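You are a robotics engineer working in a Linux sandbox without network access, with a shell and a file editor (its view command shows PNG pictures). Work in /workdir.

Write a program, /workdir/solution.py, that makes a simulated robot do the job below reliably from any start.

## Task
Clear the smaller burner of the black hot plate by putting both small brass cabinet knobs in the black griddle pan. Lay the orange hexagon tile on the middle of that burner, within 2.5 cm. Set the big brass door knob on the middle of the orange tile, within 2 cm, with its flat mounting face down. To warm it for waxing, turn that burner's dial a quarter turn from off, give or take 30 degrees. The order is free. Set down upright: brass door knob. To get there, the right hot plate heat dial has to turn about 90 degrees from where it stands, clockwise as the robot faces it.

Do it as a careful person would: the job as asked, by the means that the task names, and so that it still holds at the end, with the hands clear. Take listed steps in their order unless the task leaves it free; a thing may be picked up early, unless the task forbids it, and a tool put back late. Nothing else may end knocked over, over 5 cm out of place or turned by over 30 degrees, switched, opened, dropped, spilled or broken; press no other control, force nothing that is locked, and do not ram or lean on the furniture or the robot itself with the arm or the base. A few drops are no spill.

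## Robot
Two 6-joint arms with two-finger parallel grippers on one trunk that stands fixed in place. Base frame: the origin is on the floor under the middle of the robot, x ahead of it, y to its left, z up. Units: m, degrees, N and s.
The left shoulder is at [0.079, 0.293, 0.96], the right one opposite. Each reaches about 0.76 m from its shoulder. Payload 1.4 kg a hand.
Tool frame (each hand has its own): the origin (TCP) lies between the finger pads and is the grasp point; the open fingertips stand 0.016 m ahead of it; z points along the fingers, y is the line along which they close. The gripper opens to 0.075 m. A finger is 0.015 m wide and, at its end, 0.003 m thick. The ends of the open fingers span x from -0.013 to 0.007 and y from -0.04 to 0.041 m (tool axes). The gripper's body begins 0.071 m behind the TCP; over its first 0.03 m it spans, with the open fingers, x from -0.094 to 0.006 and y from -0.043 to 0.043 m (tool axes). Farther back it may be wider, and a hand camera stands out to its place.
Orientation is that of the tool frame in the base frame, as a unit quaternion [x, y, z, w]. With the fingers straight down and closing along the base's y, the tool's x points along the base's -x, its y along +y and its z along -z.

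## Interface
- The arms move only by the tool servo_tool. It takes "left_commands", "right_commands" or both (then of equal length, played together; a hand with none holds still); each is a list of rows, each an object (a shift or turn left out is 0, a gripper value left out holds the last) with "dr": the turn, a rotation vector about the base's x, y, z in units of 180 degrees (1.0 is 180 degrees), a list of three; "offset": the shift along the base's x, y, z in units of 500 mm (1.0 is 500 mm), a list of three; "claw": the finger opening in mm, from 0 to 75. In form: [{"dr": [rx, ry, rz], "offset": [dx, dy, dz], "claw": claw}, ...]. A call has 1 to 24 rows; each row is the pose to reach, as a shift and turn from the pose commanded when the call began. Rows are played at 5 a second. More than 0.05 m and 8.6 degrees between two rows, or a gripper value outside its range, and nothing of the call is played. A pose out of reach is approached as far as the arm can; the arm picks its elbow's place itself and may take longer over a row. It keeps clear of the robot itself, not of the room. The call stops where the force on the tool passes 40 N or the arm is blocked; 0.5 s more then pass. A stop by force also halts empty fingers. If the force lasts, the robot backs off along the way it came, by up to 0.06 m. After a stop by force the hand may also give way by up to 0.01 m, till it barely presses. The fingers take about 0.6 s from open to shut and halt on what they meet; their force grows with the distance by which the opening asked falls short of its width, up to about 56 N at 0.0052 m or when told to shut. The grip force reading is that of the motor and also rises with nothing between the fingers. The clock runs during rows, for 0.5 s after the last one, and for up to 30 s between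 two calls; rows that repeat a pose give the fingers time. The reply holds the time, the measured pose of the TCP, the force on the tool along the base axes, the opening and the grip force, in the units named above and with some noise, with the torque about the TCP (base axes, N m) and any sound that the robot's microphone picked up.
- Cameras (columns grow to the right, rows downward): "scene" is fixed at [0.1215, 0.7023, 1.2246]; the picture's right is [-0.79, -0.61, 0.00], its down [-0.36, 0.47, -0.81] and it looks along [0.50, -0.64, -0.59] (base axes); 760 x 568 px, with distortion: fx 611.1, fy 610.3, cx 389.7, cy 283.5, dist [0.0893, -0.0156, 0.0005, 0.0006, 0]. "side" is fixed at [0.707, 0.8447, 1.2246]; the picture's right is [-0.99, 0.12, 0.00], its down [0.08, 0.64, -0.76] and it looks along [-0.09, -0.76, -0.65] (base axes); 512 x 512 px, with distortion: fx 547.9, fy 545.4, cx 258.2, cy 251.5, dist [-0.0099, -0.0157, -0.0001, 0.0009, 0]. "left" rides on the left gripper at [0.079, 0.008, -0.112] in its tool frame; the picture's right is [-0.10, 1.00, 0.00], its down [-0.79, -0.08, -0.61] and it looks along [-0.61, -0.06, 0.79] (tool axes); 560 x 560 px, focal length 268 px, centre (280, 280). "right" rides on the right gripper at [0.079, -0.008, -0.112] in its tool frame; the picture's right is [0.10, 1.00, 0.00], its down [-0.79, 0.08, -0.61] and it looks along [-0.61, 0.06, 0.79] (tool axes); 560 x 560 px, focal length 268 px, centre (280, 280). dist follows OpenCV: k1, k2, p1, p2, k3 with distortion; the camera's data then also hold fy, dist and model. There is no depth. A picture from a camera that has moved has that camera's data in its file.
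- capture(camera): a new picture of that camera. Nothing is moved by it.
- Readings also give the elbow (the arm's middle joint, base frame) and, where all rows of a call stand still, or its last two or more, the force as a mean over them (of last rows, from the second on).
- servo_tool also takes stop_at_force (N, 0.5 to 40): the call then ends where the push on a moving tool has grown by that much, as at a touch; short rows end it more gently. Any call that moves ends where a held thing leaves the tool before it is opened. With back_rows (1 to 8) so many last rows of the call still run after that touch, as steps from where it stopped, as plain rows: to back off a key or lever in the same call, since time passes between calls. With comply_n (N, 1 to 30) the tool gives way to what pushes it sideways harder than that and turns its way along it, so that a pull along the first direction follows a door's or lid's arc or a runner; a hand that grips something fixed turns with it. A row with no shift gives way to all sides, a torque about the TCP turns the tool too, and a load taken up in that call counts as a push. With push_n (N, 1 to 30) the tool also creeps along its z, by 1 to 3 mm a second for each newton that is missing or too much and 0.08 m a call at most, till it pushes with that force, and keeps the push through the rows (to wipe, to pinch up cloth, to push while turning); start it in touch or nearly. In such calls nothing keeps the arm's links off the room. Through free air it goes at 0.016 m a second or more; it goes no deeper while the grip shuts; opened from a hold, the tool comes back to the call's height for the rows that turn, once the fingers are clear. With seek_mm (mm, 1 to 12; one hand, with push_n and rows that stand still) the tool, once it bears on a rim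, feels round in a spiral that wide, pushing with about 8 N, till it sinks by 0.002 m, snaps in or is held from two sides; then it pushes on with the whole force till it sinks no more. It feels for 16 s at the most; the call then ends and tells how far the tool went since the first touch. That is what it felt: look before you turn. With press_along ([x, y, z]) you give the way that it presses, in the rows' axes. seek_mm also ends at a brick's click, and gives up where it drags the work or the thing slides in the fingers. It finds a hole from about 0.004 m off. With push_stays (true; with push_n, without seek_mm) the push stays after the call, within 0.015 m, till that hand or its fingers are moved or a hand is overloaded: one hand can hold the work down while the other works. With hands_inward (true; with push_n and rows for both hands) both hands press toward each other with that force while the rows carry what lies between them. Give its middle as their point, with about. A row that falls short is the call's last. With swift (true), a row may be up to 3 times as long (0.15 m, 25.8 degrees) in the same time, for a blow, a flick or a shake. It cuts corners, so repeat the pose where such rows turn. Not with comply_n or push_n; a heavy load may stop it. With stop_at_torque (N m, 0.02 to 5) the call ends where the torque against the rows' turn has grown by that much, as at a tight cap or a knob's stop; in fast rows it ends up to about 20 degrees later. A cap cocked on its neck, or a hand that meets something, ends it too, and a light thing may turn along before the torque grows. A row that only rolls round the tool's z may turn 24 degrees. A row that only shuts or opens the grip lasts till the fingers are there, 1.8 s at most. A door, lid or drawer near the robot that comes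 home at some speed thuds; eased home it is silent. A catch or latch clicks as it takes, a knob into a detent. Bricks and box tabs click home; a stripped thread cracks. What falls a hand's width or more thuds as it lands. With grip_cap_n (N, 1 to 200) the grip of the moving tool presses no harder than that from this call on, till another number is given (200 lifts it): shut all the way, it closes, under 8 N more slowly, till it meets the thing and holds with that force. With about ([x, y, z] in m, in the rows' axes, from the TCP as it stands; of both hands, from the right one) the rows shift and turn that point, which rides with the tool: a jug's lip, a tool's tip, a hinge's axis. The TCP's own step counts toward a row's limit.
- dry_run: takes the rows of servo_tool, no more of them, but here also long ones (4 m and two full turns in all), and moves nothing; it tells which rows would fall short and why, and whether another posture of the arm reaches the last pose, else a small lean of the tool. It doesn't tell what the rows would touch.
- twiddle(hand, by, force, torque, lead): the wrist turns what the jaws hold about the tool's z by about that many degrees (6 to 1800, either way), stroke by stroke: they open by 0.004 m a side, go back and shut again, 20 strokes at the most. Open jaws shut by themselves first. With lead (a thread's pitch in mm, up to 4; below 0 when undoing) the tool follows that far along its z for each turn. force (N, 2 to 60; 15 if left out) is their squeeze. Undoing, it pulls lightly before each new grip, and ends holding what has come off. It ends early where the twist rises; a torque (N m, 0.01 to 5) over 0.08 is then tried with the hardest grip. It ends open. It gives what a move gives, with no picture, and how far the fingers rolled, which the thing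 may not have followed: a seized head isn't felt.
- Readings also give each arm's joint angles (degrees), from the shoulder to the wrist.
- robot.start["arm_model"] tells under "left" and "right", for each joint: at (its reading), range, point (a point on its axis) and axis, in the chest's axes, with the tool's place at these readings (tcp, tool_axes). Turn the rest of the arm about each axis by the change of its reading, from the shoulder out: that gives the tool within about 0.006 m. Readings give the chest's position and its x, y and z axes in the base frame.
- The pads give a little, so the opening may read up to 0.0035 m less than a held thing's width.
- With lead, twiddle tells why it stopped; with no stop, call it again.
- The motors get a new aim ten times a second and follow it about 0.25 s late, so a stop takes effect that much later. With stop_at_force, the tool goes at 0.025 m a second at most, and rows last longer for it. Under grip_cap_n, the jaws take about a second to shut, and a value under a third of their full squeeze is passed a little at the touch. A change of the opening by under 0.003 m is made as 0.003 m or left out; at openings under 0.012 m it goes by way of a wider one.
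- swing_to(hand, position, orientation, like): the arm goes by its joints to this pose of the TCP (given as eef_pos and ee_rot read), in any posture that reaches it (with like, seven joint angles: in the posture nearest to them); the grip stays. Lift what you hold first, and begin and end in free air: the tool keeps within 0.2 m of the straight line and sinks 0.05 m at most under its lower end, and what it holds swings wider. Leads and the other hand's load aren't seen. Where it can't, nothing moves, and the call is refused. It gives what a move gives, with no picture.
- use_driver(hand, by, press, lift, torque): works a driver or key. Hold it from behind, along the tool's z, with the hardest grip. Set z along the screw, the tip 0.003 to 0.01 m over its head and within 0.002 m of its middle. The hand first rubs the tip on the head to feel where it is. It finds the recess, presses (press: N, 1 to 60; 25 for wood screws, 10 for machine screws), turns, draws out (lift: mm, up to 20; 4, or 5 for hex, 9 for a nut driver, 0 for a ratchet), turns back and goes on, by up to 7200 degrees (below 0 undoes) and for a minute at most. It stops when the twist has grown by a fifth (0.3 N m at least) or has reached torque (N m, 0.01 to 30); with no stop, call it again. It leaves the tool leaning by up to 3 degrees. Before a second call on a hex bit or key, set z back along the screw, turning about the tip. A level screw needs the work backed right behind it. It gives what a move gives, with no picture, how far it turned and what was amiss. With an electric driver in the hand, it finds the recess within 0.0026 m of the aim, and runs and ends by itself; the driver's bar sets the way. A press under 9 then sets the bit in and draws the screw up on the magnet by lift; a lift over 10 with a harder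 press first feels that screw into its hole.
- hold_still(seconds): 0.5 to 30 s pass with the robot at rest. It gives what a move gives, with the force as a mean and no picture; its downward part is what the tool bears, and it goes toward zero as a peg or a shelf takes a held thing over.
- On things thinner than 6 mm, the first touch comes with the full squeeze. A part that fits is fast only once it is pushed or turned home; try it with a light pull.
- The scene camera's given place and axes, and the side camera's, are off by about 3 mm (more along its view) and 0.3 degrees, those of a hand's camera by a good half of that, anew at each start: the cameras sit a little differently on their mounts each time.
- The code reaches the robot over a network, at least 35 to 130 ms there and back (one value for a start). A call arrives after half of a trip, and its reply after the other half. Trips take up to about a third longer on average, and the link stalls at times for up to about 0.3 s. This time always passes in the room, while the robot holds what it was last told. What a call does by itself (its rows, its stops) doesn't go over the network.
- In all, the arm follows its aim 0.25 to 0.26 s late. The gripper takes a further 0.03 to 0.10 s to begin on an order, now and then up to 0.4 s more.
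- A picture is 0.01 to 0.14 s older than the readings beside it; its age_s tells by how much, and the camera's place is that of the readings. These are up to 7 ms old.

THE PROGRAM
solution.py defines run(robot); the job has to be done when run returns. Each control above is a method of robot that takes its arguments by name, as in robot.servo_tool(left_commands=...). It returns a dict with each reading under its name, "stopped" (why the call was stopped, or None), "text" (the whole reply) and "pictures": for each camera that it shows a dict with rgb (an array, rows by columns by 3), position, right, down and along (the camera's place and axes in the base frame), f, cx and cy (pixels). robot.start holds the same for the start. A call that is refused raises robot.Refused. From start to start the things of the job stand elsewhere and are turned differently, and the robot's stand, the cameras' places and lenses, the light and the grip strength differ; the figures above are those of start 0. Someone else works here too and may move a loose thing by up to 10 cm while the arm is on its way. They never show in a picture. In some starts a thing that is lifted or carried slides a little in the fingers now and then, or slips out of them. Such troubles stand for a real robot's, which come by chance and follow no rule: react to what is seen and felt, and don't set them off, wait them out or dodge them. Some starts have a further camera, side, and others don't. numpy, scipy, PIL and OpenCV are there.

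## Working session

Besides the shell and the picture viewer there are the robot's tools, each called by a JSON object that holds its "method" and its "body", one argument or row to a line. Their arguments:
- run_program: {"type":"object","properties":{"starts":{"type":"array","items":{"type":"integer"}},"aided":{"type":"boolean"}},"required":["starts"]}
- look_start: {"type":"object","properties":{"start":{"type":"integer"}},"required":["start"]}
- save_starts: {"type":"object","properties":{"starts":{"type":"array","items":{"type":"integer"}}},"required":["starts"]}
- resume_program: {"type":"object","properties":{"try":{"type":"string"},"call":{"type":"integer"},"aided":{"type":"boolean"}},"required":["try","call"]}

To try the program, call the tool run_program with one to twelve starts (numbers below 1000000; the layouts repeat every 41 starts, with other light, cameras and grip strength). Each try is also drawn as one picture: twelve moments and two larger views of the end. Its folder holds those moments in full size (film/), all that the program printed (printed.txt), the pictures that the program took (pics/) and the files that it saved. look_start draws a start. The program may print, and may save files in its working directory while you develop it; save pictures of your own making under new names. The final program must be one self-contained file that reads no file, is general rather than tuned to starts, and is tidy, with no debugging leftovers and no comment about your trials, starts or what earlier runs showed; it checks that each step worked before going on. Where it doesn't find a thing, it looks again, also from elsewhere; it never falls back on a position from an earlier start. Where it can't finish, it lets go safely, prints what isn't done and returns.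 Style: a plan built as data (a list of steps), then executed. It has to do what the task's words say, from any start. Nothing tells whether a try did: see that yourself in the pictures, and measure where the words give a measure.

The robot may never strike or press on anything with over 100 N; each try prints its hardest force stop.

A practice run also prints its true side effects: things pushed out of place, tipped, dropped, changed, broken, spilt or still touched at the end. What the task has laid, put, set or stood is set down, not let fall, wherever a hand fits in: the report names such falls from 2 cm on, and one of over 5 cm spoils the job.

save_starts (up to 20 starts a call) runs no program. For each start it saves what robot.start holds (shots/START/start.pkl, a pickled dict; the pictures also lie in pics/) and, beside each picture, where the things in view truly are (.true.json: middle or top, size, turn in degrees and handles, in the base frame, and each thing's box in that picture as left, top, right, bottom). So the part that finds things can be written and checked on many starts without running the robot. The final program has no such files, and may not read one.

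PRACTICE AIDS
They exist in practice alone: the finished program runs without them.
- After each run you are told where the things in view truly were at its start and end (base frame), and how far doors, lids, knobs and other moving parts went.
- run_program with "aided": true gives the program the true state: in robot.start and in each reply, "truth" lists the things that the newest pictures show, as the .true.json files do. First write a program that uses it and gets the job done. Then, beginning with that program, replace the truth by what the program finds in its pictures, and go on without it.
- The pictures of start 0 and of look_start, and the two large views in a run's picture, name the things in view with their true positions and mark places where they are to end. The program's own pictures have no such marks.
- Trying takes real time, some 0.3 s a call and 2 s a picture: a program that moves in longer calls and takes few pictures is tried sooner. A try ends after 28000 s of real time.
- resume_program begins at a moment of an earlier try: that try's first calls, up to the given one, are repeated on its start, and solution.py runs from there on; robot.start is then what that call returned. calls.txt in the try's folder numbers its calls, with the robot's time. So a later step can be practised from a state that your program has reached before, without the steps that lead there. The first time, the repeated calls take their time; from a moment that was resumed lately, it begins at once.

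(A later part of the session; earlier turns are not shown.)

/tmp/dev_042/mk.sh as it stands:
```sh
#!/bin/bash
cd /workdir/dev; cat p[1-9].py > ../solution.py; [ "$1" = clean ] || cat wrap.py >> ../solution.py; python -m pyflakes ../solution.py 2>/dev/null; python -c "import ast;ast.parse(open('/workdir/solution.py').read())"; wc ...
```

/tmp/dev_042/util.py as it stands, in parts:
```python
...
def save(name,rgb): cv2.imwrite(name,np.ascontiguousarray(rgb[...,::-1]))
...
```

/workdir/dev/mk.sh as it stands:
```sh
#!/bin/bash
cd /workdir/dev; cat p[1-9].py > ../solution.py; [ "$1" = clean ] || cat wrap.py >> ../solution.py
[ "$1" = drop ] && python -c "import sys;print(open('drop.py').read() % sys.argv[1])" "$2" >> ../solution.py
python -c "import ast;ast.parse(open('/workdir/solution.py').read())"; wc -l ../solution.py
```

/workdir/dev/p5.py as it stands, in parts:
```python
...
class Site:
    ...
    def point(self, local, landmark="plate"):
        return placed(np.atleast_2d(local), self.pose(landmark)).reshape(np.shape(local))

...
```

View /workdir/runs/070_start311/film.png

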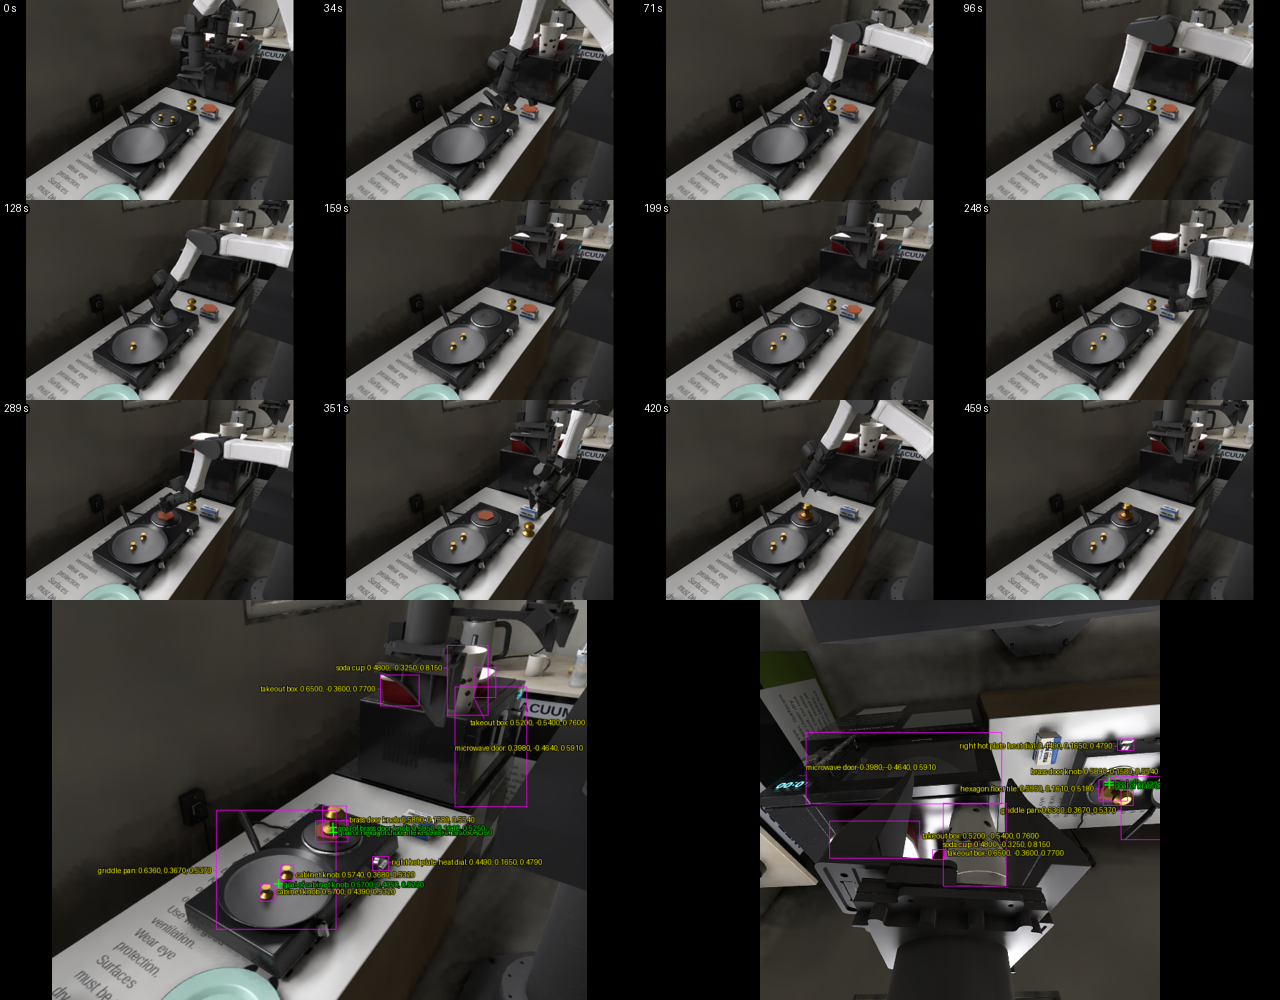

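```bash
cd /workdir/dev; cat p7.py; cat wrap.py; cat lg.sh; sed -n 60,115p ../runs/070_start311/calls.txt | tr '\n' ';'
```

```text
# ---------------------------------------------------------------- choosing poses

AWKWARD, BLOCKED = 8.0, 25.0
FINGERTIP = 0.016
PUSH_DEPTH = 0.0055
PARKED = np.array([0.0, -8.0, 108.0, 66.0, 0.0, 0.0])
ROOM = 0.02
LIFT = 0.025


@dataclass
class Move:
    """Tool poses that one arm is to pass in their order, and how hard that is for it."""
    arm: Arm
    tcps: np.ndarray
    axes: np.ndarray
    opening: float
    cost: float = 0.0
    index: int = 0
    shift: np.ndarray = 0.0
    slide: np.ndarray = 0.0

    def pose(self, index):
        return self.tcps[index] + self.shift, self.axes[index]


@dataclass
class Grasp:
    """How a thing is taken: the opening, the widths that mean a hold, its weight and the squeeze (N).

    Each hold of a round thing: a point of the tool (x, z), its height over the thing's middle, a cost.
    """
    opening: float
    width: tuple
    weight: float
    squeeze: float
    holds: tuple = ()


TILE_GRASP = Grasp(0.06, (0.0035, 0.01), 0.8, 200)
KNOB_GRASP = Grasp(0.05, (0.018, 0.04), 0.4, 18, (
    (-0.003, 0.006, 0.0045, 0), (-0.005, 0.011, 0.0065, 1.5), (-0.003, 0.014, 0.0095, 8), (-0.004, 0.017, 0.01, 12),
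    (-0.005, 0.02, 0.01, 18), (-0.006, 0.023, 0.01, 24), (-0.007, 0.026, 0.01, 30)))
DOOR_KNOB_GRASP = Grasp(0.075, (0.052, 0.068), 2.4, 200, (
    (-0.005, 0.003, 0.014, 0), (-0.005, 0.009, 0.018, 1.5), (-0.005, 0.012, 0.024, 8), (-0.004, 0.016, 0.028, 12),
    (-0.005, 0.02, 0.029, 18), (-0.007, 0.025, 0.029, 24), (-0.009, 0.03, 0.029, 30)))


def tightness(room):
    """A cost that sets in where the room (1 is ample) gets short, and rises steeply where there is none."""
    return np.maximum(1 - room, 0) ** 2 + 50 * np.maximum(-room, 0)


def strain(arm, tcps, axes, opening, solids):
    """How hard each row of poses is for an arm: little reach to spare, joints near their ends, little clearance."""
    axes = np.broadcast_to(axes, tcps.shape + (3,))
    (joints, spare), (posture, true_spare) = arm.reach(tcps, axes), arm.posture(tcps, axes)
    low, high = np.minimum(joints - arm.offset, posture) - JOINT_LOW, JOINT_HIGH - np.maximum(joints - arm.offset, posture)
    low[..., 2] = high[..., 1] = np.inf
    cost = tightness(np.minimum(spare, true_spare).min(-1) / 0.008) + tightness(np.minimum(low, high).min((-1, -2)) / 5)
    near = np.argwhere(cost < BLOCKED)
    for batch in np.array_split(near, len(near) // 200 + 1):
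        rows = tuple(batch.T)
        cost[rows] += tightness(arm.room(joints[rows], hand_balls(opening), solids).min(-1) / 0.003)
    return cost


def easiest(arms, tcps, axes, opening, solids, costs, what):
    """The easiest among rows of poses, for any of the arms."""
    moves = []
    for arm in arms:
        totals = costs + strain(arm, tcps, axes, opening, solids)
        best = totals.argmin()
        moves.append(Move(arm, tcps[best], np.broadcast_to(axes[best], tcps[best].shape + (3,)), opening, totals[best], best))
    return cheapest([move for move in moves if move.cost < BLOCKED], what)


def cheapest(moves, what):
    if not moves:
        raise Trouble(f"no arm can {what}")
    return min(moves, key=lambda move: move.cost)


def possible(plan, cases):
    """The moves for those of the cases that can be planned."""
    moves = []
    for case in cases:
        with suppress(Trouble):
            moves.append(plan(*case))
    return moves


def bearing(arm, points):
    return heading_of(points - arm.base)


def grown(solids, wider, higher):
    return [Solid(solid.centre, np.add(solid.half, wider), solid.top + higher, solid.heading) for solid in solids]


def with_pan_moved(solids, pan, shift):
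    """The solids as they would stand if the pan, with what is in it, were shifted."""
    inside = [solid.top > pan[2] + BURNER_TOP and flat_distance(solid.centre, pan) < PAN_FLOOR_RADIUS for solid in solids]
    return [replace(solid, centre=solid.centre + moves * shift) for solid, moves in zip(solids, inside)]


def plan_route(arm, goal, balls, solids):
    """Joint angles to pass on the way to a goal: none if the way is clear, else raised, drawn-in or stretched ones."""
    ends = np.array([arm.sent(), goal])
    tcps, axes = forward(arm.base, np.linspace(*ends, 3))
    room_at_ends = arm.room(ends, balls, solids)
    routes = [ends]
    detours = grid([-0.1, -0.05, 0, 0.06, 0.12, 0.2], np.r_[0:0.04:0.005, 0.04:0.42:0.02])
    for back, rise in sorted(detours, key=lambda detour: abs(detour) @ [2, 1]):
        vias = tcps - back * level(bearing(arm, tcps))
        vias[:, 2] = np.maximum(vias[:, 2], tcps[::2, 2].min() + rise)
        vias[1, 2] = vias[[0, 2], 2].mean()
        vias = np.clip(arm.solve(vias, axes), JOINT_LOW + arm.offset, JOINT_HIGH + arm.offset)
        routes.append(np.array([ends[0], *(via for via in vias if np.abs(via - ends).max(1).min() > 0.1), goal]))
    lacks = []
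    for route in routes:
        joints = np.concatenate([np.linspace(start, end, 25) for start, end in zip(route, route[1:])])
        gone = np.linalg.norm(forward(arm.base, joints)[0][:, None] - tcps[::2], axis=-1)
        needed = np.minimum((room_at_ends + 0.2 * gone).min(-1), ROOM)
        lacks.append((needed - arm.room(joints, balls, solids)).max())
        if lacks[-1] < 0.003:
            break
    if min(lacks) > ROOM:
        raise Trouble(f"there is no clear way for the {arm.side} arm")
    return routes[np.argmin(lacks)][1:]


def plan_lookout(arm, point, solids, aside=0.0):
    """A pose from which the hand's camera looks down on a point, well clear of the fingers."""
    turned, pitch, distance = grid(np.arange(-60, 61, 15), np.arange(40, 101, 10), np.arange(0.24, 0.61, 0.04)).T
    axes = attitude(bearing(arm, point) + turned, pitch)
    tcps = point - np.einsum("nij,nj->ni", axes, [0.079, 0, -0.112] + distance[:, None] * [-0.35, 0, 0.94])
    costs = ((turned - aside) / 30) ** 2 + ((pitch - 75) / 25) ** 2 + ((distance - 0.32) / 0.1) ** 2
    return easiest([arm], tcps[:, None], axes[:, None], 0.075, grown(solids, 0.04, 0.06), costs, "look there")


def plan_park(arm, points, eyes, solids):
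    """A drawn-in pose that hides these points as little as can be from the eyes of the fixed cameras."""
    outward, raised = grid(np.arange(-30, 41, 10), [0, 10, 20]).T
    joints = PARKED + np.outer(SIDES[arm.side] * outward, np.eye(6)[0]) + np.outer(raised, [0, -1, 0, 1, 0, 0])
    _, elbow, wrist, knuckle, axes = skeleton(arm.base, joints)
    tcps = knuckle + axes @ WRIST_TO_TCP
    parts = np.stack([elbow, (elbow + wrist) / 2, wrist, knuckle, tcps - 0.09 * axes[..., 2], tcps], 1)
    sights = np.concatenate([np.linspace(eye, points, 40) for eye in eyes], axis=1)
    gaps = np.linalg.norm(parts[:, :, None, None] - sights, axis=-1).min((1, 2))
    costs = 10 * np.clip((0.11 - gaps) / 0.05, 0, 1).mean(1) + (np.abs(outward - 15) + raised) / 50
    return easiest([arm], tcps[:, None], axes[:, None], 0.075, grown(solids, 0.02, 0.02), costs, "get out of the way")


def ways_to_hold(arm, grasp, places, solids):
    """For each place of a round thing's middle, each style of holding it and each heading: poses and their cost.

    The poses: where the hand looks, where it lines up, where it holds the thing.
    """
    pitch, hold = grid(np.arange(24, 77, 4), range(len(grasp.holds))).T
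    holds, turned = np.array(grasp.holds)[hold.astype(int)], np.arange(-60, 61, 15)
    axes = attitude(bearing(arm, places)[:, None, None] + turned, pitch[:, None])
    grip = places[:, None, None] + holds[:, None, 2:3] * Z - holds[:, None, :1] * axes[..., 0] - holds[:, None, 1:2] * axes[..., 2]
    lined_up = grip - 0.035 * axes[..., 2] + 0.005 * Z
    tcps = np.stack([lined_up + 0.06 * Z, lined_up, grip], -2)
    costs = strain(arm, tcps, axes[..., None, :, :], grasp.opening, solids) + (turned / 70) ** 2
    return tcps, axes, costs + (holds[:, 3] + ((pitch - 55) / 22) ** 2)[:, None] / 2


def plan_carry(arms, grasp, start, goals, stops, solids):
    """Moves to take a round thing whose middle is at start and to put it at one of the goals.

    Where no arm reaches both, it goes to one of the stops from which an arm can take it on.
    """
    places = np.r_[[start], goals, stops]
    options = [ways_to_hold(arm, grasp, places, solids) for arm in arms]
    ease = np.array([costs.min(-1) for *_, costs in options])
    ease[ease > BLOCKED] = np.inf
    hops = (ease[:, :, None] + ease[:, None]).min((0, 3))
    onward = hops[1:, 1:1 + len(goals)].min(1) + 6
    onward[:len(goals)] = np.arange(len(goals)) * 0.02
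    end = 1 + np.argmin(hops[0, 1:] + onward)
    if np.isinf(hops[0, end] + onward[end - 1]):
        raise Trouble("no arm can carry it there")
    side, style = np.unravel_index((ease[:, 0] + ease[:, end]).argmin(), ease[:, 0].shape)
    tcps, axes, costs = options[side]
    moves = []
    for place in (0, end):
        best = place, style, costs[place, style].argmin()
        moves.append(Move(arms[side], tcps[best], np.array([axes[best]] * 3), grasp.opening, costs[best]))
    return *moves, places[end]


def plan_drag(arm, thing, opening, solids):
    """A move that draws a pinched thing a little nearer. Its poses: drawn and eased up, down again, backed off, lifted."""
    turned, distance = grid(np.arange(-45, 46, 15), [0.01, 0.016, 0.022]).T
    slides = -distance[:, None] * level(bearing(arm, thing.middle) + turned)
    spots, (tcp, axes) = thing.middle + slides, arm.pose()
    costs = (turned / 45) ** 2 + (distance.max() - distance) / 0.004 + 10 * ~even(solids, spots, thing.radius + 0.002)
    costs += BLOCKED * (support(solids, spots) != support(solids, thing.middle))
    tcps = tcp + slides[:, None] + np.outer([0.004, 0, 0.005, 0.06], Z) - np.outer([0, 0, 0.035, 0.035], axes[:, 2])
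    move = easiest([arm], tcps, np.broadcast_to(axes, (len(tcps), 1, 3, 3)), opening, solids, costs, f"draw the {thing.name} nearer")
    return replace(move, slide=slides[move.index])


def tile_sides(axes):
    """The outward normals of the tile's sides as fingers meet them: they point where its corners show."""
    return circle(1, count=6) @ axes.T


def tile_corners(axes):
    return circle(TILE_CORNER, count=6) @ (axes @ turn(2, 30)).T


def tile_entry(tile, points, way):
    """How far points have to go along a level way till they meet the tile's outline (infinite if they miss it)."""
    sides = tile_sides(tile.axes)
    gaps, closing = (points - tile.middle) @ sides.T - TILE_FLAT, -(way @ sides.T)
    closing = np.where(np.abs(closing) < 1e-6, 1e-6, closing)
    entry = np.where(closing > 0, gaps / closing, -np.inf).max(-1)
    return np.where(entry < np.where(closing < 0, gaps / closing, np.inf).min(-1), entry, np.inf)


def plan_push(arms, top, entry, way, distance, solids, depths, headings=range(-90, 91, 10), rolls=(-90, 0, 90), opening=0):
    """A move that slides a flat thing along a way by a distance, with the fingertips at one of the depths under its top.

    entry(points, way) tells how far points have to go till they meet the thing.
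    The fingers should meet it with a steep edge, as they would ride up on a sloping one.
    Its poses: where the hand looks, just above the start, the start, the end, backed off, lifted.
    """
    heading, pitch, roll, depth, gap = grid(headings, np.arange(25, 91, 5), rolls, depths, [0.009, 0.003]).T
    axes = attitude(heading, pitch, roll)
    edge = [(x, FINGERTIP) for x in np.linspace(-0.013, 0.007, 8)] + [(0.007, z) for z in np.linspace(-0.008, 0.014, 12)]
    tips = np.array([(x, side * (opening / 2 + y), z) for x, z in edge for y in (0, 0.003) for side in (1, -1)])
    tips = tips @ np.swapaxes(axes, 1, 2)
    rise = tips[..., 2] - tips[..., 2].min(1, keepdims=True)
    low = rise < depth[:, None]
    tcps = top - 0.1 * way - (tips * low[..., None]).sum(1) / low.sum(1)[:, None]
    tcps[:, 2] = top[2] - depth - tips[..., 2].min(1)
    entries = np.minimum(entry(tcps[:, None] + tips, way), 0.2)
    travel, lowest_travel = (np.where(band, entries, 0.2).min(1) for band in (low, rise < 0.0015))
    costs = 3 * ((lowest_travel - travel) / depth) ** 2 + (max(depths) - depth + 0.009 - gap) / 0.002 + BLOCKED * (travel == 0.2)
    costs += ((pitch - 70 + 0.4 * np.abs(roll)) / 25) ** 2
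    ahead = np.where([1, 1, 1, 0, 0, 0], -gap[:, None], distance + np.array([0, 0, 0, 0.003, -0.016, -0.016]))
    above = np.array([0.075, 0.022, 0, 0, 0, 0.04])
    tcps = (tcps + travel[:, None] * way)[:, None] + ahead[..., None] * way + above[:, None] * Z
    return replace(easiest(arms, tcps, axes[:, None], opening, solids, costs, "push there"), slide=distance * way)


def plan_pan_push(arms, pan, way, distance, solids):
    """A push on the rim of the pan that stands at this point."""
    rim = pan - PAN_RADIUS * way + PAN_TOP * Z
    solids = with_pan_moved(solids, pan, (distance + 0.015) * way)
    return plan_push(arms, rim, lambda points, way: (rim - points) @ way, way, distance, solids, [0.012], rolls=[0])


def plan_nudge(arms, tile, way, distance, solids, depths=(PUSH_DEPTH,), *style):
    """A push on the tile: with the shut fingers from any side, unless a style is given."""
    return plan_push(arms, tile.middle + TILE_THICKNESS / 2 * Z, partial(tile_entry, tile), way, distance, solids, depths, *style)


def plan_draw(arms, tile, inward, distance, overhang, goal, solids):
    """A push toward an overhang at which the tile can be taken, best with two fingers astride what it lies on."""
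    drawn = replace(tile, middle=tile.middle - distance * inward)
    scoop = cheapest(possible(plan_scoop, [(arm, drawn, inward, overhang, goal, solids) for arm in arms]), "get under the tile")
    styles = [(depths, [heading_of(inward)], [0], opening) for opening, depths in ((0.07, [0.014, 0.01, 0.007]), (0.045, [PUSH_DEPTH]))]
    moves = possible(plan_nudge, [(arms, tile, -inward, min(distance, 0.06), solids, *style) for style in (*styles, ())])
    move = cheapest([replace(move, cost=move.cost + (0.07 - move.opening) / 0.012) for move in moves], "push the tile")
    return replace(move, cost=move.cost + scoop.cost + distance / 0.03)


def upper_side(axes):
    """The way from the lower finger to the upper one, for a hand that is rolled on its side."""
    return axes[..., 1] * np.sign(axes[..., 2:, 1])


def plan_scoop(arm, tile, inward, overhang, goal, solids):
    """A move that slips one finger under the overhanging tile and tilts it up on its far edge, ready to be pinched.

    Its poses: where the hand looks, before the tile, under it, at the pinch, lifted in from the edge.
    Its cost includes laying the tile at the goal.
    """
    turned, pitch, roll = grid(np.arange(-45, 46, 7.5), np.arange(18, 60, 3), [-90, 90]).T
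    heading, slope = heading_of(inward) + turned, np.tan(np.radians(pitch))
    axes, way = attitude(heading, pitch, roll), level(heading)
    corners = tile_corners(tile.axes)
    beyond = np.maximum(-corners @ inward - (-corners @ inward).max() + 0.008, 0)
    aim = tile.middle + beyond @ corners / beyond.sum() + 0.012 * inward - TILE_THICKNESS / 2 * Z
    near = aim + tile_entry(tile, aim, way)[:, None] * way
    edge = (tile.middle + corners) @ inward
    room = (edge.min() + overhang - near @ inward - 0.009 * np.abs(np.sin(np.radians(turned)))) / (way @ inward)
    reach = (room - 0.003 - 0.002 * slope) / (1 + 0.7 * slope ** 2)
    length = ((tile.middle + corners - near[:, None]) * way[:, None]).sum(-1).max(1)
    along, up, opening = axes[..., 2], upper_side(axes), TILE_GRASP.opening
    middle_line = 0.003 * axes[..., 0] - FINGERTIP * along
    under = near + reach[:, None] * way - (reach * slope + 0.004)[:, None] * Z + middle_line + opening / 2 * up
    depth = reach * np.hypot(1, slope)
    pinched = near + length[:, None] * way + (depth + 0.003 - length)[:, None] * along + middle_line + TILE_THICKNESS / 2 * up
    before = under - (reach + 0.012)[:, None] * way
    costs = ((pitch - 18) / 14) ** 2 + (np.maximum(0.022 - depth, 0) / 0.005) ** 2 + (turned / 50) ** 2
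    slide = 0.025 * inward
    tcps = np.stack([before + 0.06 * Z, before, under, pinched, pinched + LIFT * Z + slide], 1)
    move = easiest([arm], tcps, axes[:, None], opening, solids, costs, "get under the tile")
    return replace(move, slide=slide, cost=move.cost + plan_lay(arm, move.axes[-1], 0.04 * Z, turn(0, 90), goal, solids).cost)


def tilted(tile, tool):
    """The tile's pose once it is tilted up on its far edge to lie between fingers that point that way."""
    way = level(heading_of(tool[:, 2]))
    pivot = tile.base() + (tile_corners(tile.axes) @ way).max() * way
    tilt = spin(np.cross(Z, way) * np.degrees(np.arcsin(-tool[2, 2])))
    return pivot + tilt @ (tile.middle - pivot), tilt @ tile.axes


def plan_lay(arm, tool, middle, axes_in_hand, goal, solids):
    """A move that lays the pinched tile (its pose in tool axes) with its lower face's middle at the goal, or near it.

    Its poses: above the place, with the far edge down, with the lower finger down, drawn out, lifted.
    """
    roll = 90 * np.sign(tool[2, 1])
    short, turned, pitch = grid(np.arange(0, 0.061, 0.005), np.arange(-45, 46, 7.5), np.arange(22, 52, 3)).T
    heading = bearing(arm, goal) + turned
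    axes, way = attitude(heading, pitch, roll), level(heading)
    along, up, opening = axes[..., 2], upper_side(axes), 0.036
    far = tile_corners(axes_in_hand)[:, 2].max()
    pivot = goal - short[:, None] * level(bearing(arm, goal)) + far * way
    touching = pivot - far * along + TILE_THICKNESS / 2 * up - axes @ middle
    lever = far + middle[2] - FINGERTIP
    lowered = touching + lever * (along - way) + (opening - TILE_THICKNESS) / 2 * up
    lowered[:, 2] += 0.002 + 0.003 * up[:, 2]
    out = lowered - (2 * far - lever + 0.01) * way
    costs = ((pitch - 32) / 10) ** 2 + (turned / 60) ** 2 + short / 0.006
    tcps = np.stack([touching + 0.025 * Z, touching, lowered, out, out + 0.06 * Z], 1)
    return easiest([arm], tcps, axes[:, None], opening, solids, costs, "lay the tile on the burner")


def plan_turn(arms, foot, heading, angle, solids, drift=0.0):
    """A move that turns the dial clockwise by the angle or a part of it, with the fingers slanted to its axis.

    Its poses: where the hand looks, lined up, twelve along the stroke, drawn back and shifted by the drift.
    """
    first, slant, part = grid(np.arange(-100, 41, 10), np.arange(0, 43, 7), [1, 0.5]).T
    axis = turn(2, heading) @ DIAL_AXIS
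    rolls = first[:, None] + part[:, None] * angle * np.r_[0, 0, np.linspace(0, 1, 12), 1]
    facing = attitude(heading, -np.degrees(np.arcsin(axis[2])))
    axes = facing @ turn(2, rolls) @ turn(1, slant)[:, None]
    hold = np.array([-0.004, 0, 0.011])
    depth = (FINGERTIP - hold[2]) * np.cos(np.radians(slant)) + (0.013 + hold[0]) * np.sin(np.radians(slant))
    back = depth[:, None] + np.r_[0.045, 0.03, np.full(12, -0.003), 0.035]
    tcps = foot - back[..., None] * axis - axes @ hold + np.r_[0.06, np.zeros(14)][:, None] * Z
    tcps[:, -1] += drift
    return easiest(arms, tcps, axes, 0.05, solids, (slant / 25) ** 2 + 8 * (1 - part), "turn the dial")


# ---- dev logging
import time as _time
np.set_printoptions(precision=1, suppress=True, linewidth=220)
_T = {}
_NAMES = {"tile": "hexagon floor tile", "door knob": "brass door knob", "first cabinet knob": "cabinet knob", "second cabinet knob": "cabinet knob"}
class _Proxy:
    def __init__(s, r): s._r = r; s.start = r.start; s.Refused = r.Refused; s.n = 0; s.eat(r.start); s.mend()
    def mend(s):
        if 'scene' in s.start.get('pictures', {}) and 'left' in s.start['pictures']: return
        P = {}
        for c in ('side', 'scene'):
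            with suppress(s.Refused): P[c] = s.capture(camera=c)['pictures'][c]
        s.start = dict(s.start, pictures=dict(reversed(P.items())))
    def eat(s, reply):
        seen = {}
        for t in reply.get('truth') or []: seen.setdefault(t['name'], []).append(t)
        for k, v in seen.items():
            if k in ('hexagon floor tile', 'brass door knob', 'cabinet knob', 'finish nail box', 'griddle pan', 'hot plate'):
                for t in v:
                    if not any(np.linalg.norm(np.subtract(t['centre'], o['centre'])) < .0025 for o in _T.get(k, [])):
                        print('      [%d] TRUE' % s.n, k, t['centre'], t.get('yaw'), t.get('tilt'))
            _T[k] = v if len(v) >= len(_T.get(k, [])) else v + [max(_T[k], key=lambda o: np.linalg.norm(np.subtract(o['centre'], v[0]['centre'])))]
    def capture(s, **k): r = s._r.capture(**k); s.n += 1; s.eat(r); return r
    def servo_tool(s, **k):
        r = s._r.servo_tool(**k); s.n += 1
        odd = [l for l in r['text'].splitlines() if not l.startswith(('clock', 'left_', 'right_', 'chest', 'left joints allow', 'right joints allow', 'stops so far'))]
        if odd:
            side = 'left' if 'left_commands' in k else 'right'
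            print('      [%d] TEXT' % s.n, ' | '.join(odd)[:400], r[side + '_joint angles'], r[side + '_eef_pos'])
        return r
    def __getattr__(s, name):
        f = getattr(s._r, name)
        def g(**k):
            r = f(**k); s.n += 1; print('      [%d] %s' % (s.n, name), ' | '.join(l for l in r['text'].splitlines() if not l.startswith(('clock', 'left_', 'right_', 'chest')))[:400]); return r
        return g
def _err(job, thing, middle=None):
    middle = thing.middle if middle is None else middle
    if middle is None: return 'LOST'
    if _NAMES[thing.name] not in _T: return str(job.site.local(middle) * 1e3)
    c = _T['right plate'][0]; R = turn(2, c['yaw'] + 90); loc = [(np.array(t['centre']) - [*c['top'][:2], .44]) @ R for t in _T[_NAMES[thing.name]]]
    e = job.site.local(middle) - loc
    return 'e' + str(e[np.linalg.norm(e, axis=1).argmin()] * 1e3) + ('' if thing.axes is None or thing.axes[2, 2] > .7 else 'FLIP' if thing.axes[2, 2] < -.7 else 'LYING')
def _hook(cls, name, after):
    f = getattr(cls, name)
    def g(*a, **k):
        r = f(*a, **k); after(r, *a, **k); return r
    setattr(cls, name, g)
def _p(*a): print('   [%d]' % _P.n, *a)
def _desc(m):
    R = m.axes[-1]; return '%s c%.1f h%d p%d i%d' % (m.arm.side, m.cost, round(heading_of(R[:, 2])), round(-np.degrees(np.arcsin(R[2, 2]))), m.index)
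def _box(j):
    if not j.box or 'finish nail box' not in _T: return ''
    c = _T['right plate'][0]; b = _T['finish nail box'][0]; e = j.site.local(j.box.centre) - (np.array(b['centre']) - c['top']) @ turn(2, c['yaw'] + 90)
    return 'box %s %d' % (e[:2] * 1e3, (j.box.heading - b['yaw'] + 90) % 180 - 90)
_hook(Worker, 'observe', lambda r, j, v: _p('observe', ' '.join(x.camera[:2] for x in v), ' '.join(t.name[:4] + ' ' + _err(j, t) for t in j.things), _box(j)))
_hook(Worker, 'aim', lambda r, j, t, m: _p('aim', t.name, _err(j, t), 'HIDDEN' * np.isscalar(m.shift), 'shift', m.shift * 1e3, 'off', m.arm.offset))
_hook(Worker, 'travel', lambda r, j, m: _p('travel', _desc(m), 'err', (m.arm.pose()[0] - m.tcps[0]) * 1e3))
_hook(Worker, 'take', lambda r, j, a, t, *x: _p('took', t.name, r[0] * 1e3, 'w', a.opening(), 'err', (a.pose()[0] - a.goal()[0]) * 1e3))
def _held(r, j, a, t, h, v):
    tcp, tool = a.pose(); _p('held', h[0] * 1e3, '->', r[0] * 1e3, 'turn', spin_between(h[1], r[1]), 'before', _err(j, t, tcp + tool @ h[0]), 'after', _err(j, t, tcp + tool @ r[0]), 'w', a.opening())
_hook(Worker, 'check_hold', _held)
_hook(Worker, 'drag', lambda r, j, t, g, m: _p('dragged', t.name, _err(j, t)))
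_hook(Arm, 'settle', lambda r, a, *x, **k: _p('settle', r * 1e3, 'sag', a.sag))
_hook(Arm, 'grip', lambda r, a, *x, **k: _p('grip', np.array(x) * [1e3, 1][:len(x)], a.opening(), 'err', (a.pose()[0] - a.goal()[0]) * 1e3, 'F', a.reading('contact_force')))
_hook(Site, 'survey', lambda r, s, *x: _p('survey', r, s.values[[0, 1, 2]] * 1e3, s.values[3].round(1), 'pan', s.local(s.pose('pan')[:3])[:2] * 1e3, 'corner', s.local(s.pose('counter')[:3])[:2] * 1e3, s.values[21:27], s.values[27:33]))
import pickle as _pk
_cm = View.colour_maps
def _cm2(self, rgb): self.rgb = rgb; return _cm(rgb)
View.colour_maps = _cm2
_U = []
def _upd(r, s, v, afresh=False):
    if r < .3 or afresh: _p('update %.2f' % r, afresh, s.arms[v.camera].offset)
    a = s.arms[v.camera]; k = SLOTS[v.camera]
    _U.append(dict(n=_P.n, side=v.camera, r=r, q=v.joints, off=a.offset.copy(), cov=s.spread[np.ix_(k, k)], sense=a.sense.copy(), load=a.load, values=s.values.copy(), replies={x: {k: w for k, w in b.reply.items() if k not in ('pictures', 'truth', 'arm_model')} for x, b in s.arms.items()})); _pk.dump(_U, open('upd.pkl', 'wb'))
    im = cv2.resize((255 * (v.rgb / 255.) ** .6 * (.6 + .4 * v.free[..., None])).astype(np.uint8), None, fx=1.5, fy=1.5, interpolation=cv2.INTER_CUBIC)
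    P = s.tracer([v])(v, s.values[None])[0, :, :2]
    for u in P[v.sample(v.free, P) > 0]: cv2.circle(im, tuple(((u + .5) * 1.5).astype(int)), 1, (0, 255, 0), -1)
    cv2.imwrite('v%03d.jpg' % _P.n, im[::-1, ::-1, ::-1])
_hook(Site, 'update', _upd)
_pr = plan_route
def plan_route(arm, goal, balls, solids):
    r = _pr(arm, goal, balls, solids); c = balls[len(hand_balls(0)):]
    if (c[:, 3] == .003).all():
        R = np.r_[[arm.sent()], r]; t, a = forward(arm.base, np.concatenate([np.linspace(x, y, 6)[:-1] for x, y in zip(R, R[1:])] + [R[-1:]]))
        P = t[:, None] + c[:, :3] @ np.swapaxes(a, 1, 2); _p('route', len(r), 'over', np.round((P[..., 2].min(1) - support(solids, P.mean(1))) * 1e3).astype(int), 'z', np.round((P[..., 2].min(1) - .44) * 1e3).astype(int))
    return r
_rd = read_dial
def read_dial(*a):
    r = _rd(*a); t = _T.get('right hot plate heat dial'); _p('dial', r[1], (r[0] - a[1]) * 1e3, t and round(210 - t[0]['now'], 1)); return r
_run = run
def run(robot):
    global _P
    _P = _Proxy(robot); t0 = _time.process_time(); _run(_P); print('cpu', round(_time.process_time() - t0))
_run1 = run
def run(robot):
    _run1(robot); print(' ' * 2500)
_hook(Job, 'shove', lambda r, j, a, w, d: _p('shoved', 'pan' if a.opening() < .01 else 'plate', w, round(d * 1e3), 'F', a.reading('contact_force')))
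_hook(Site, 'has_moved', lambda r, s, l, v: r and _p('MOVED', l))
#!/bin/bash
# lg.sh run [from-regex] [to-regex]
grep -vE '^\s*$|TEXT stops so far: [0-9]+, the hardest at [0-9]+ N \[' /workdir/runs/$1/printed.txt | cut -c1-190 | sed -n "/${2:-.}/,/${3:-^cpu}/p"
60 145.5 s servo_tool;61 148.1 s servo_tool;62 148.1 s capture;63 149.1 s capture;64 149.2 s capture;65 159.3 s servo_tool;66 166.1 s servo_tool;67 169.8 s servo_tool;68 169.9 s capture;69 173.3 s servo_tool;70 174.2 s servo_tool;71 176.4 s servo_tool;72 180.6 s servo_tool;73 182.3 s servo_tool;74 184.5 s servo_tool;75 184.5 s capture;76 185.4 s capture;77 185.5 s capture;78 199.0 s servo_tool;79 202.6 s servo_tool;80 208.0 s servo_tool;81 210.2 s servo_tool;82 210.3 s capture;83 213.3 s servo_tool;84 214.9 s servo_tool;85 216.1 s servo_tool;86 220.3 s servo_tool;87 220.3 s capture;88 222.0 s capture;89 222.1 s capture;90 231.3 s servo_tool;91 231.4 s capture;92 234.8 s servo_tool;93 235.7 s servo_tool;94 236.7 s servo_tool;95 237.6 s servo_tool;96 238.6 s servo_tool;97 241.1 s servo_tool;98 242.1 s servo_tool;99 243.1 s servo_tool;100 246.6 s servo_tool;101 248.0 s servo_tool;102 250.9 s servo_tool;103 255.2 s servo_tool;104 255.2 s capture;105 255.9 s capture;106 256.1 s capture;107 257.6 s servo_tool;108 260.0 s servo_tool;109 262.3 s servo_tool;110 264.7 s servo_tool;111 267.2 s servo_tool;112 267.3 s capture;113 268.0 s capture;114 268.1 s capture;115 272.8 s servo_tool;
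```

```bash
cd /workdir/dev; cat > mm.py <<'E'
import sys,glob,os
from PIL import Image, ImageDraw
run,a,b=sys.argv[1],int(sys.argv[2]),int(sys.argv[3]); S=int(sys.argv[4]) if len(sys.argv)>4 else 420; C=1700//S
fs=[f for f in sorted(glob.glob(f'../runs/{run}/pics/*.png')) if a<=int(os.path.basename(f)[:3])<=b]
W=Image.new('RGB',(C*S,((len(fs)+C-1)//C)*S))
for i,f in enumerate(fs):
    im=Image.open(f).convert('RGB').point(lambda v:int(255*(v/255)**.7)); im.thumbnail((S,S)); ImageDraw.Draw(im).text((4,4),os.path.basename(f),fill='yellow'); W.paste(im,((i%C)*S,(i//C)*S))
W.save('m0.png'); print([os.path.basename(f) for f in fs])
E
python mm.py 070_start311 85 135
```

```text
['085_right.png', '093_right.png', '094_scene.png', '095_side.png', '102_left.png', '107_left.png', '108_scene.png', '109_side.png', '111_left.png', '126_left.png', '127_scene.png', '128_side.png', '134_left.png', '135_scene.png']
```

View /workdir/dev/m0.png

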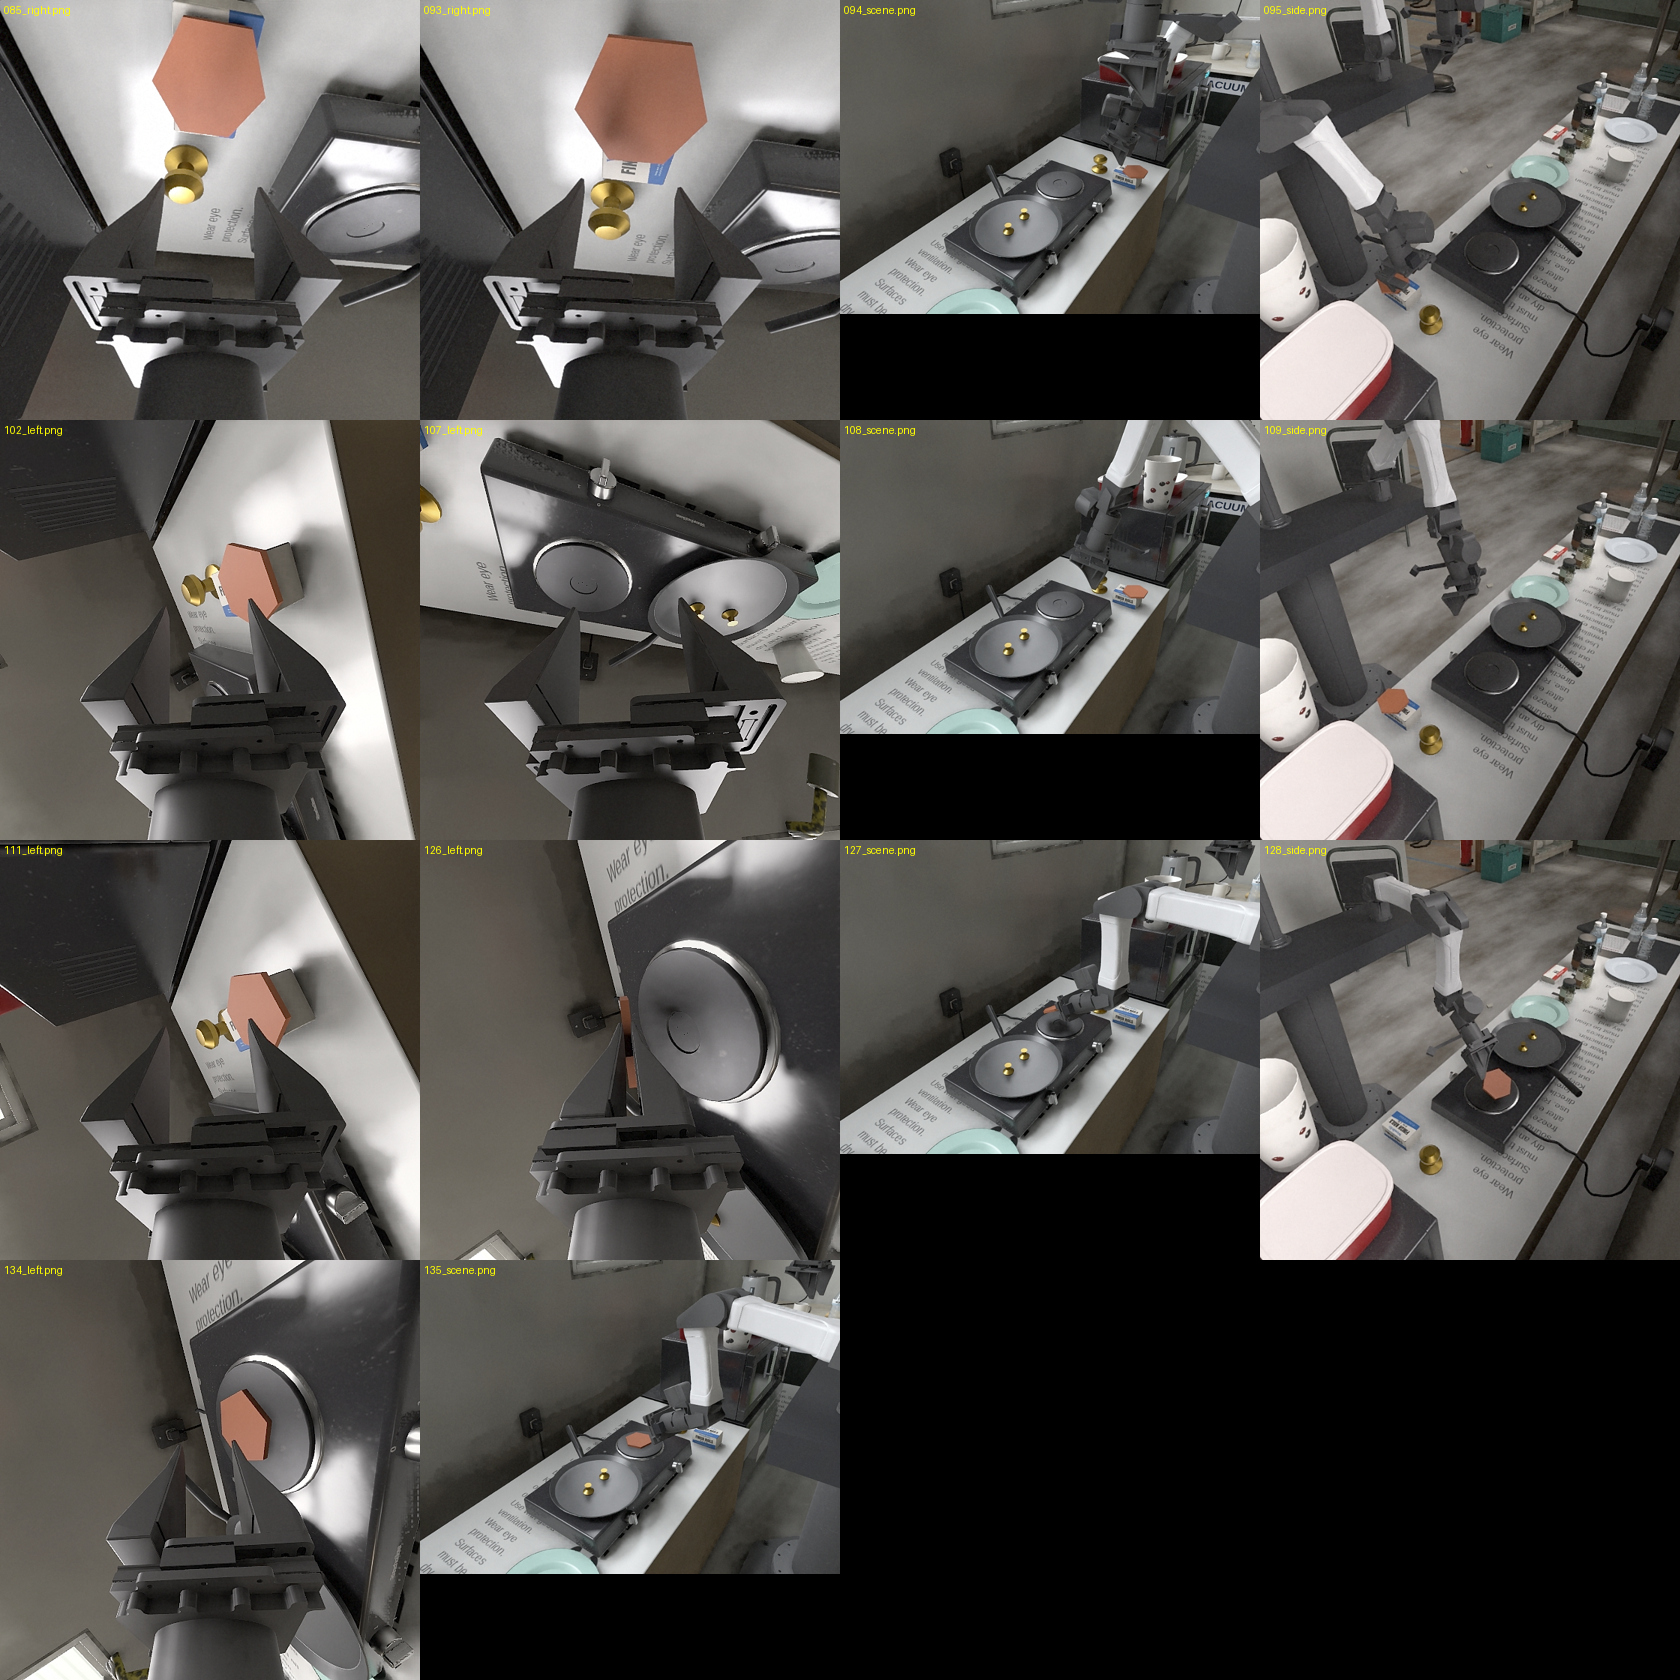

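```bash
cd /workdir/dev; ./mk.sh
```

```text
2063 ../solution.py
```

{"method": "run_program", "body": {
  "starts": [311],
  "aided": true
}}

```text
start 311: the program ran to its end; ended at 513 s after 227 calls; force stops 0; side effects: none; picture: runs/071_start311/film.png
truly, at the start (base frame, m): cabinet knob middle [0.54, 0.18, 0.527], turned -180.0 degrees; griddle pan middle [0.636, 0.367, 0.537], turned -30.0 degrees; cabinet knob middle [0.6, 0.2, 0.527], turned -180.0 degrees; hexagon floor tile middle [0.45, -0.07, 0.493], turned 180.0 degrees; right plate top [0.59, 0.165, 0.515], turned -90.0 degrees; brass door knob middle [0.573, -0.089, 0.472], turned 151.0 degrees; right hot plate heat dial middle [0.449, 0.165, 0.479], turned to 210.0 degrees (shut 210.0, open 0.0); soda cup middle [0.48, -0.325, 0.815], turned 180.0 degrees; finish nail box middle [0.45, -0.07, 0.465], turned 180.0 degrees; left hot plate heat dial middle [0.449, 0.415, 0.479], turned to 210.0 degrees (shut 210.0, open 0.0); takeout box middle [0.65, -0.36, 0.77], turned -90.0 degrees; hot plate middle [0.585, 0.29, 0.477], turned -90.0 degrees; microwave door middle [0.398, -0.464, 0.591], turned to 0.0 degrees (shut 0.0, open 100.0)
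truly, at the end (base frame, m): cabinet knob middle [0.569, 0.439, 0.532], turned -147.0 degrees; griddle pan middle [0.635, 0.367, 0.537], turned -30.0 degrees; cabinet knob middle [0.577, 0.37, 0.532], turned -157.0 degrees; hexagon floor tile middle [0.598, 0.167, 0.518], turned -128.0 degrees; right plate top [0.589, 0.165, 0.515], turned -90.0 degrees; brass door knob middle [0.601, 0.168, 0.554], turned -163.0 degrees; right hot plate heat dial middle [0.448, 0.165, 0.479], turned to 116.3 degrees (shut 210.0, open 0.0); soda cup middle [0.48, -0.325, 0.815], turned 180.0 degrees; takeout box middle [0.52, -0.54, 0.76], turned -90.0 degrees; microwave door middle [0.398, -0.464, 0.591], turned to 0.0 degrees (shut 0.0, open 100.0); takeout box middle [0.65, -0.36, 0.77], turned -90.0 degrees
truly, parts that move: right hot plate heat dial turns from 210 (shut) to 0 (open) degrees: 210 at the start, 116.3 to 210 on the way, 116.3 at the end; left hot plate heat dial turns from 210 (shut) to 0 (open) degrees: 210 at the start, 210 to 210 on the way, 210 at the end; microwave door turns from 0 (shut) to 100 (open) degrees: 0 at the start, 0 to 0 on the way, 0 at the end
```

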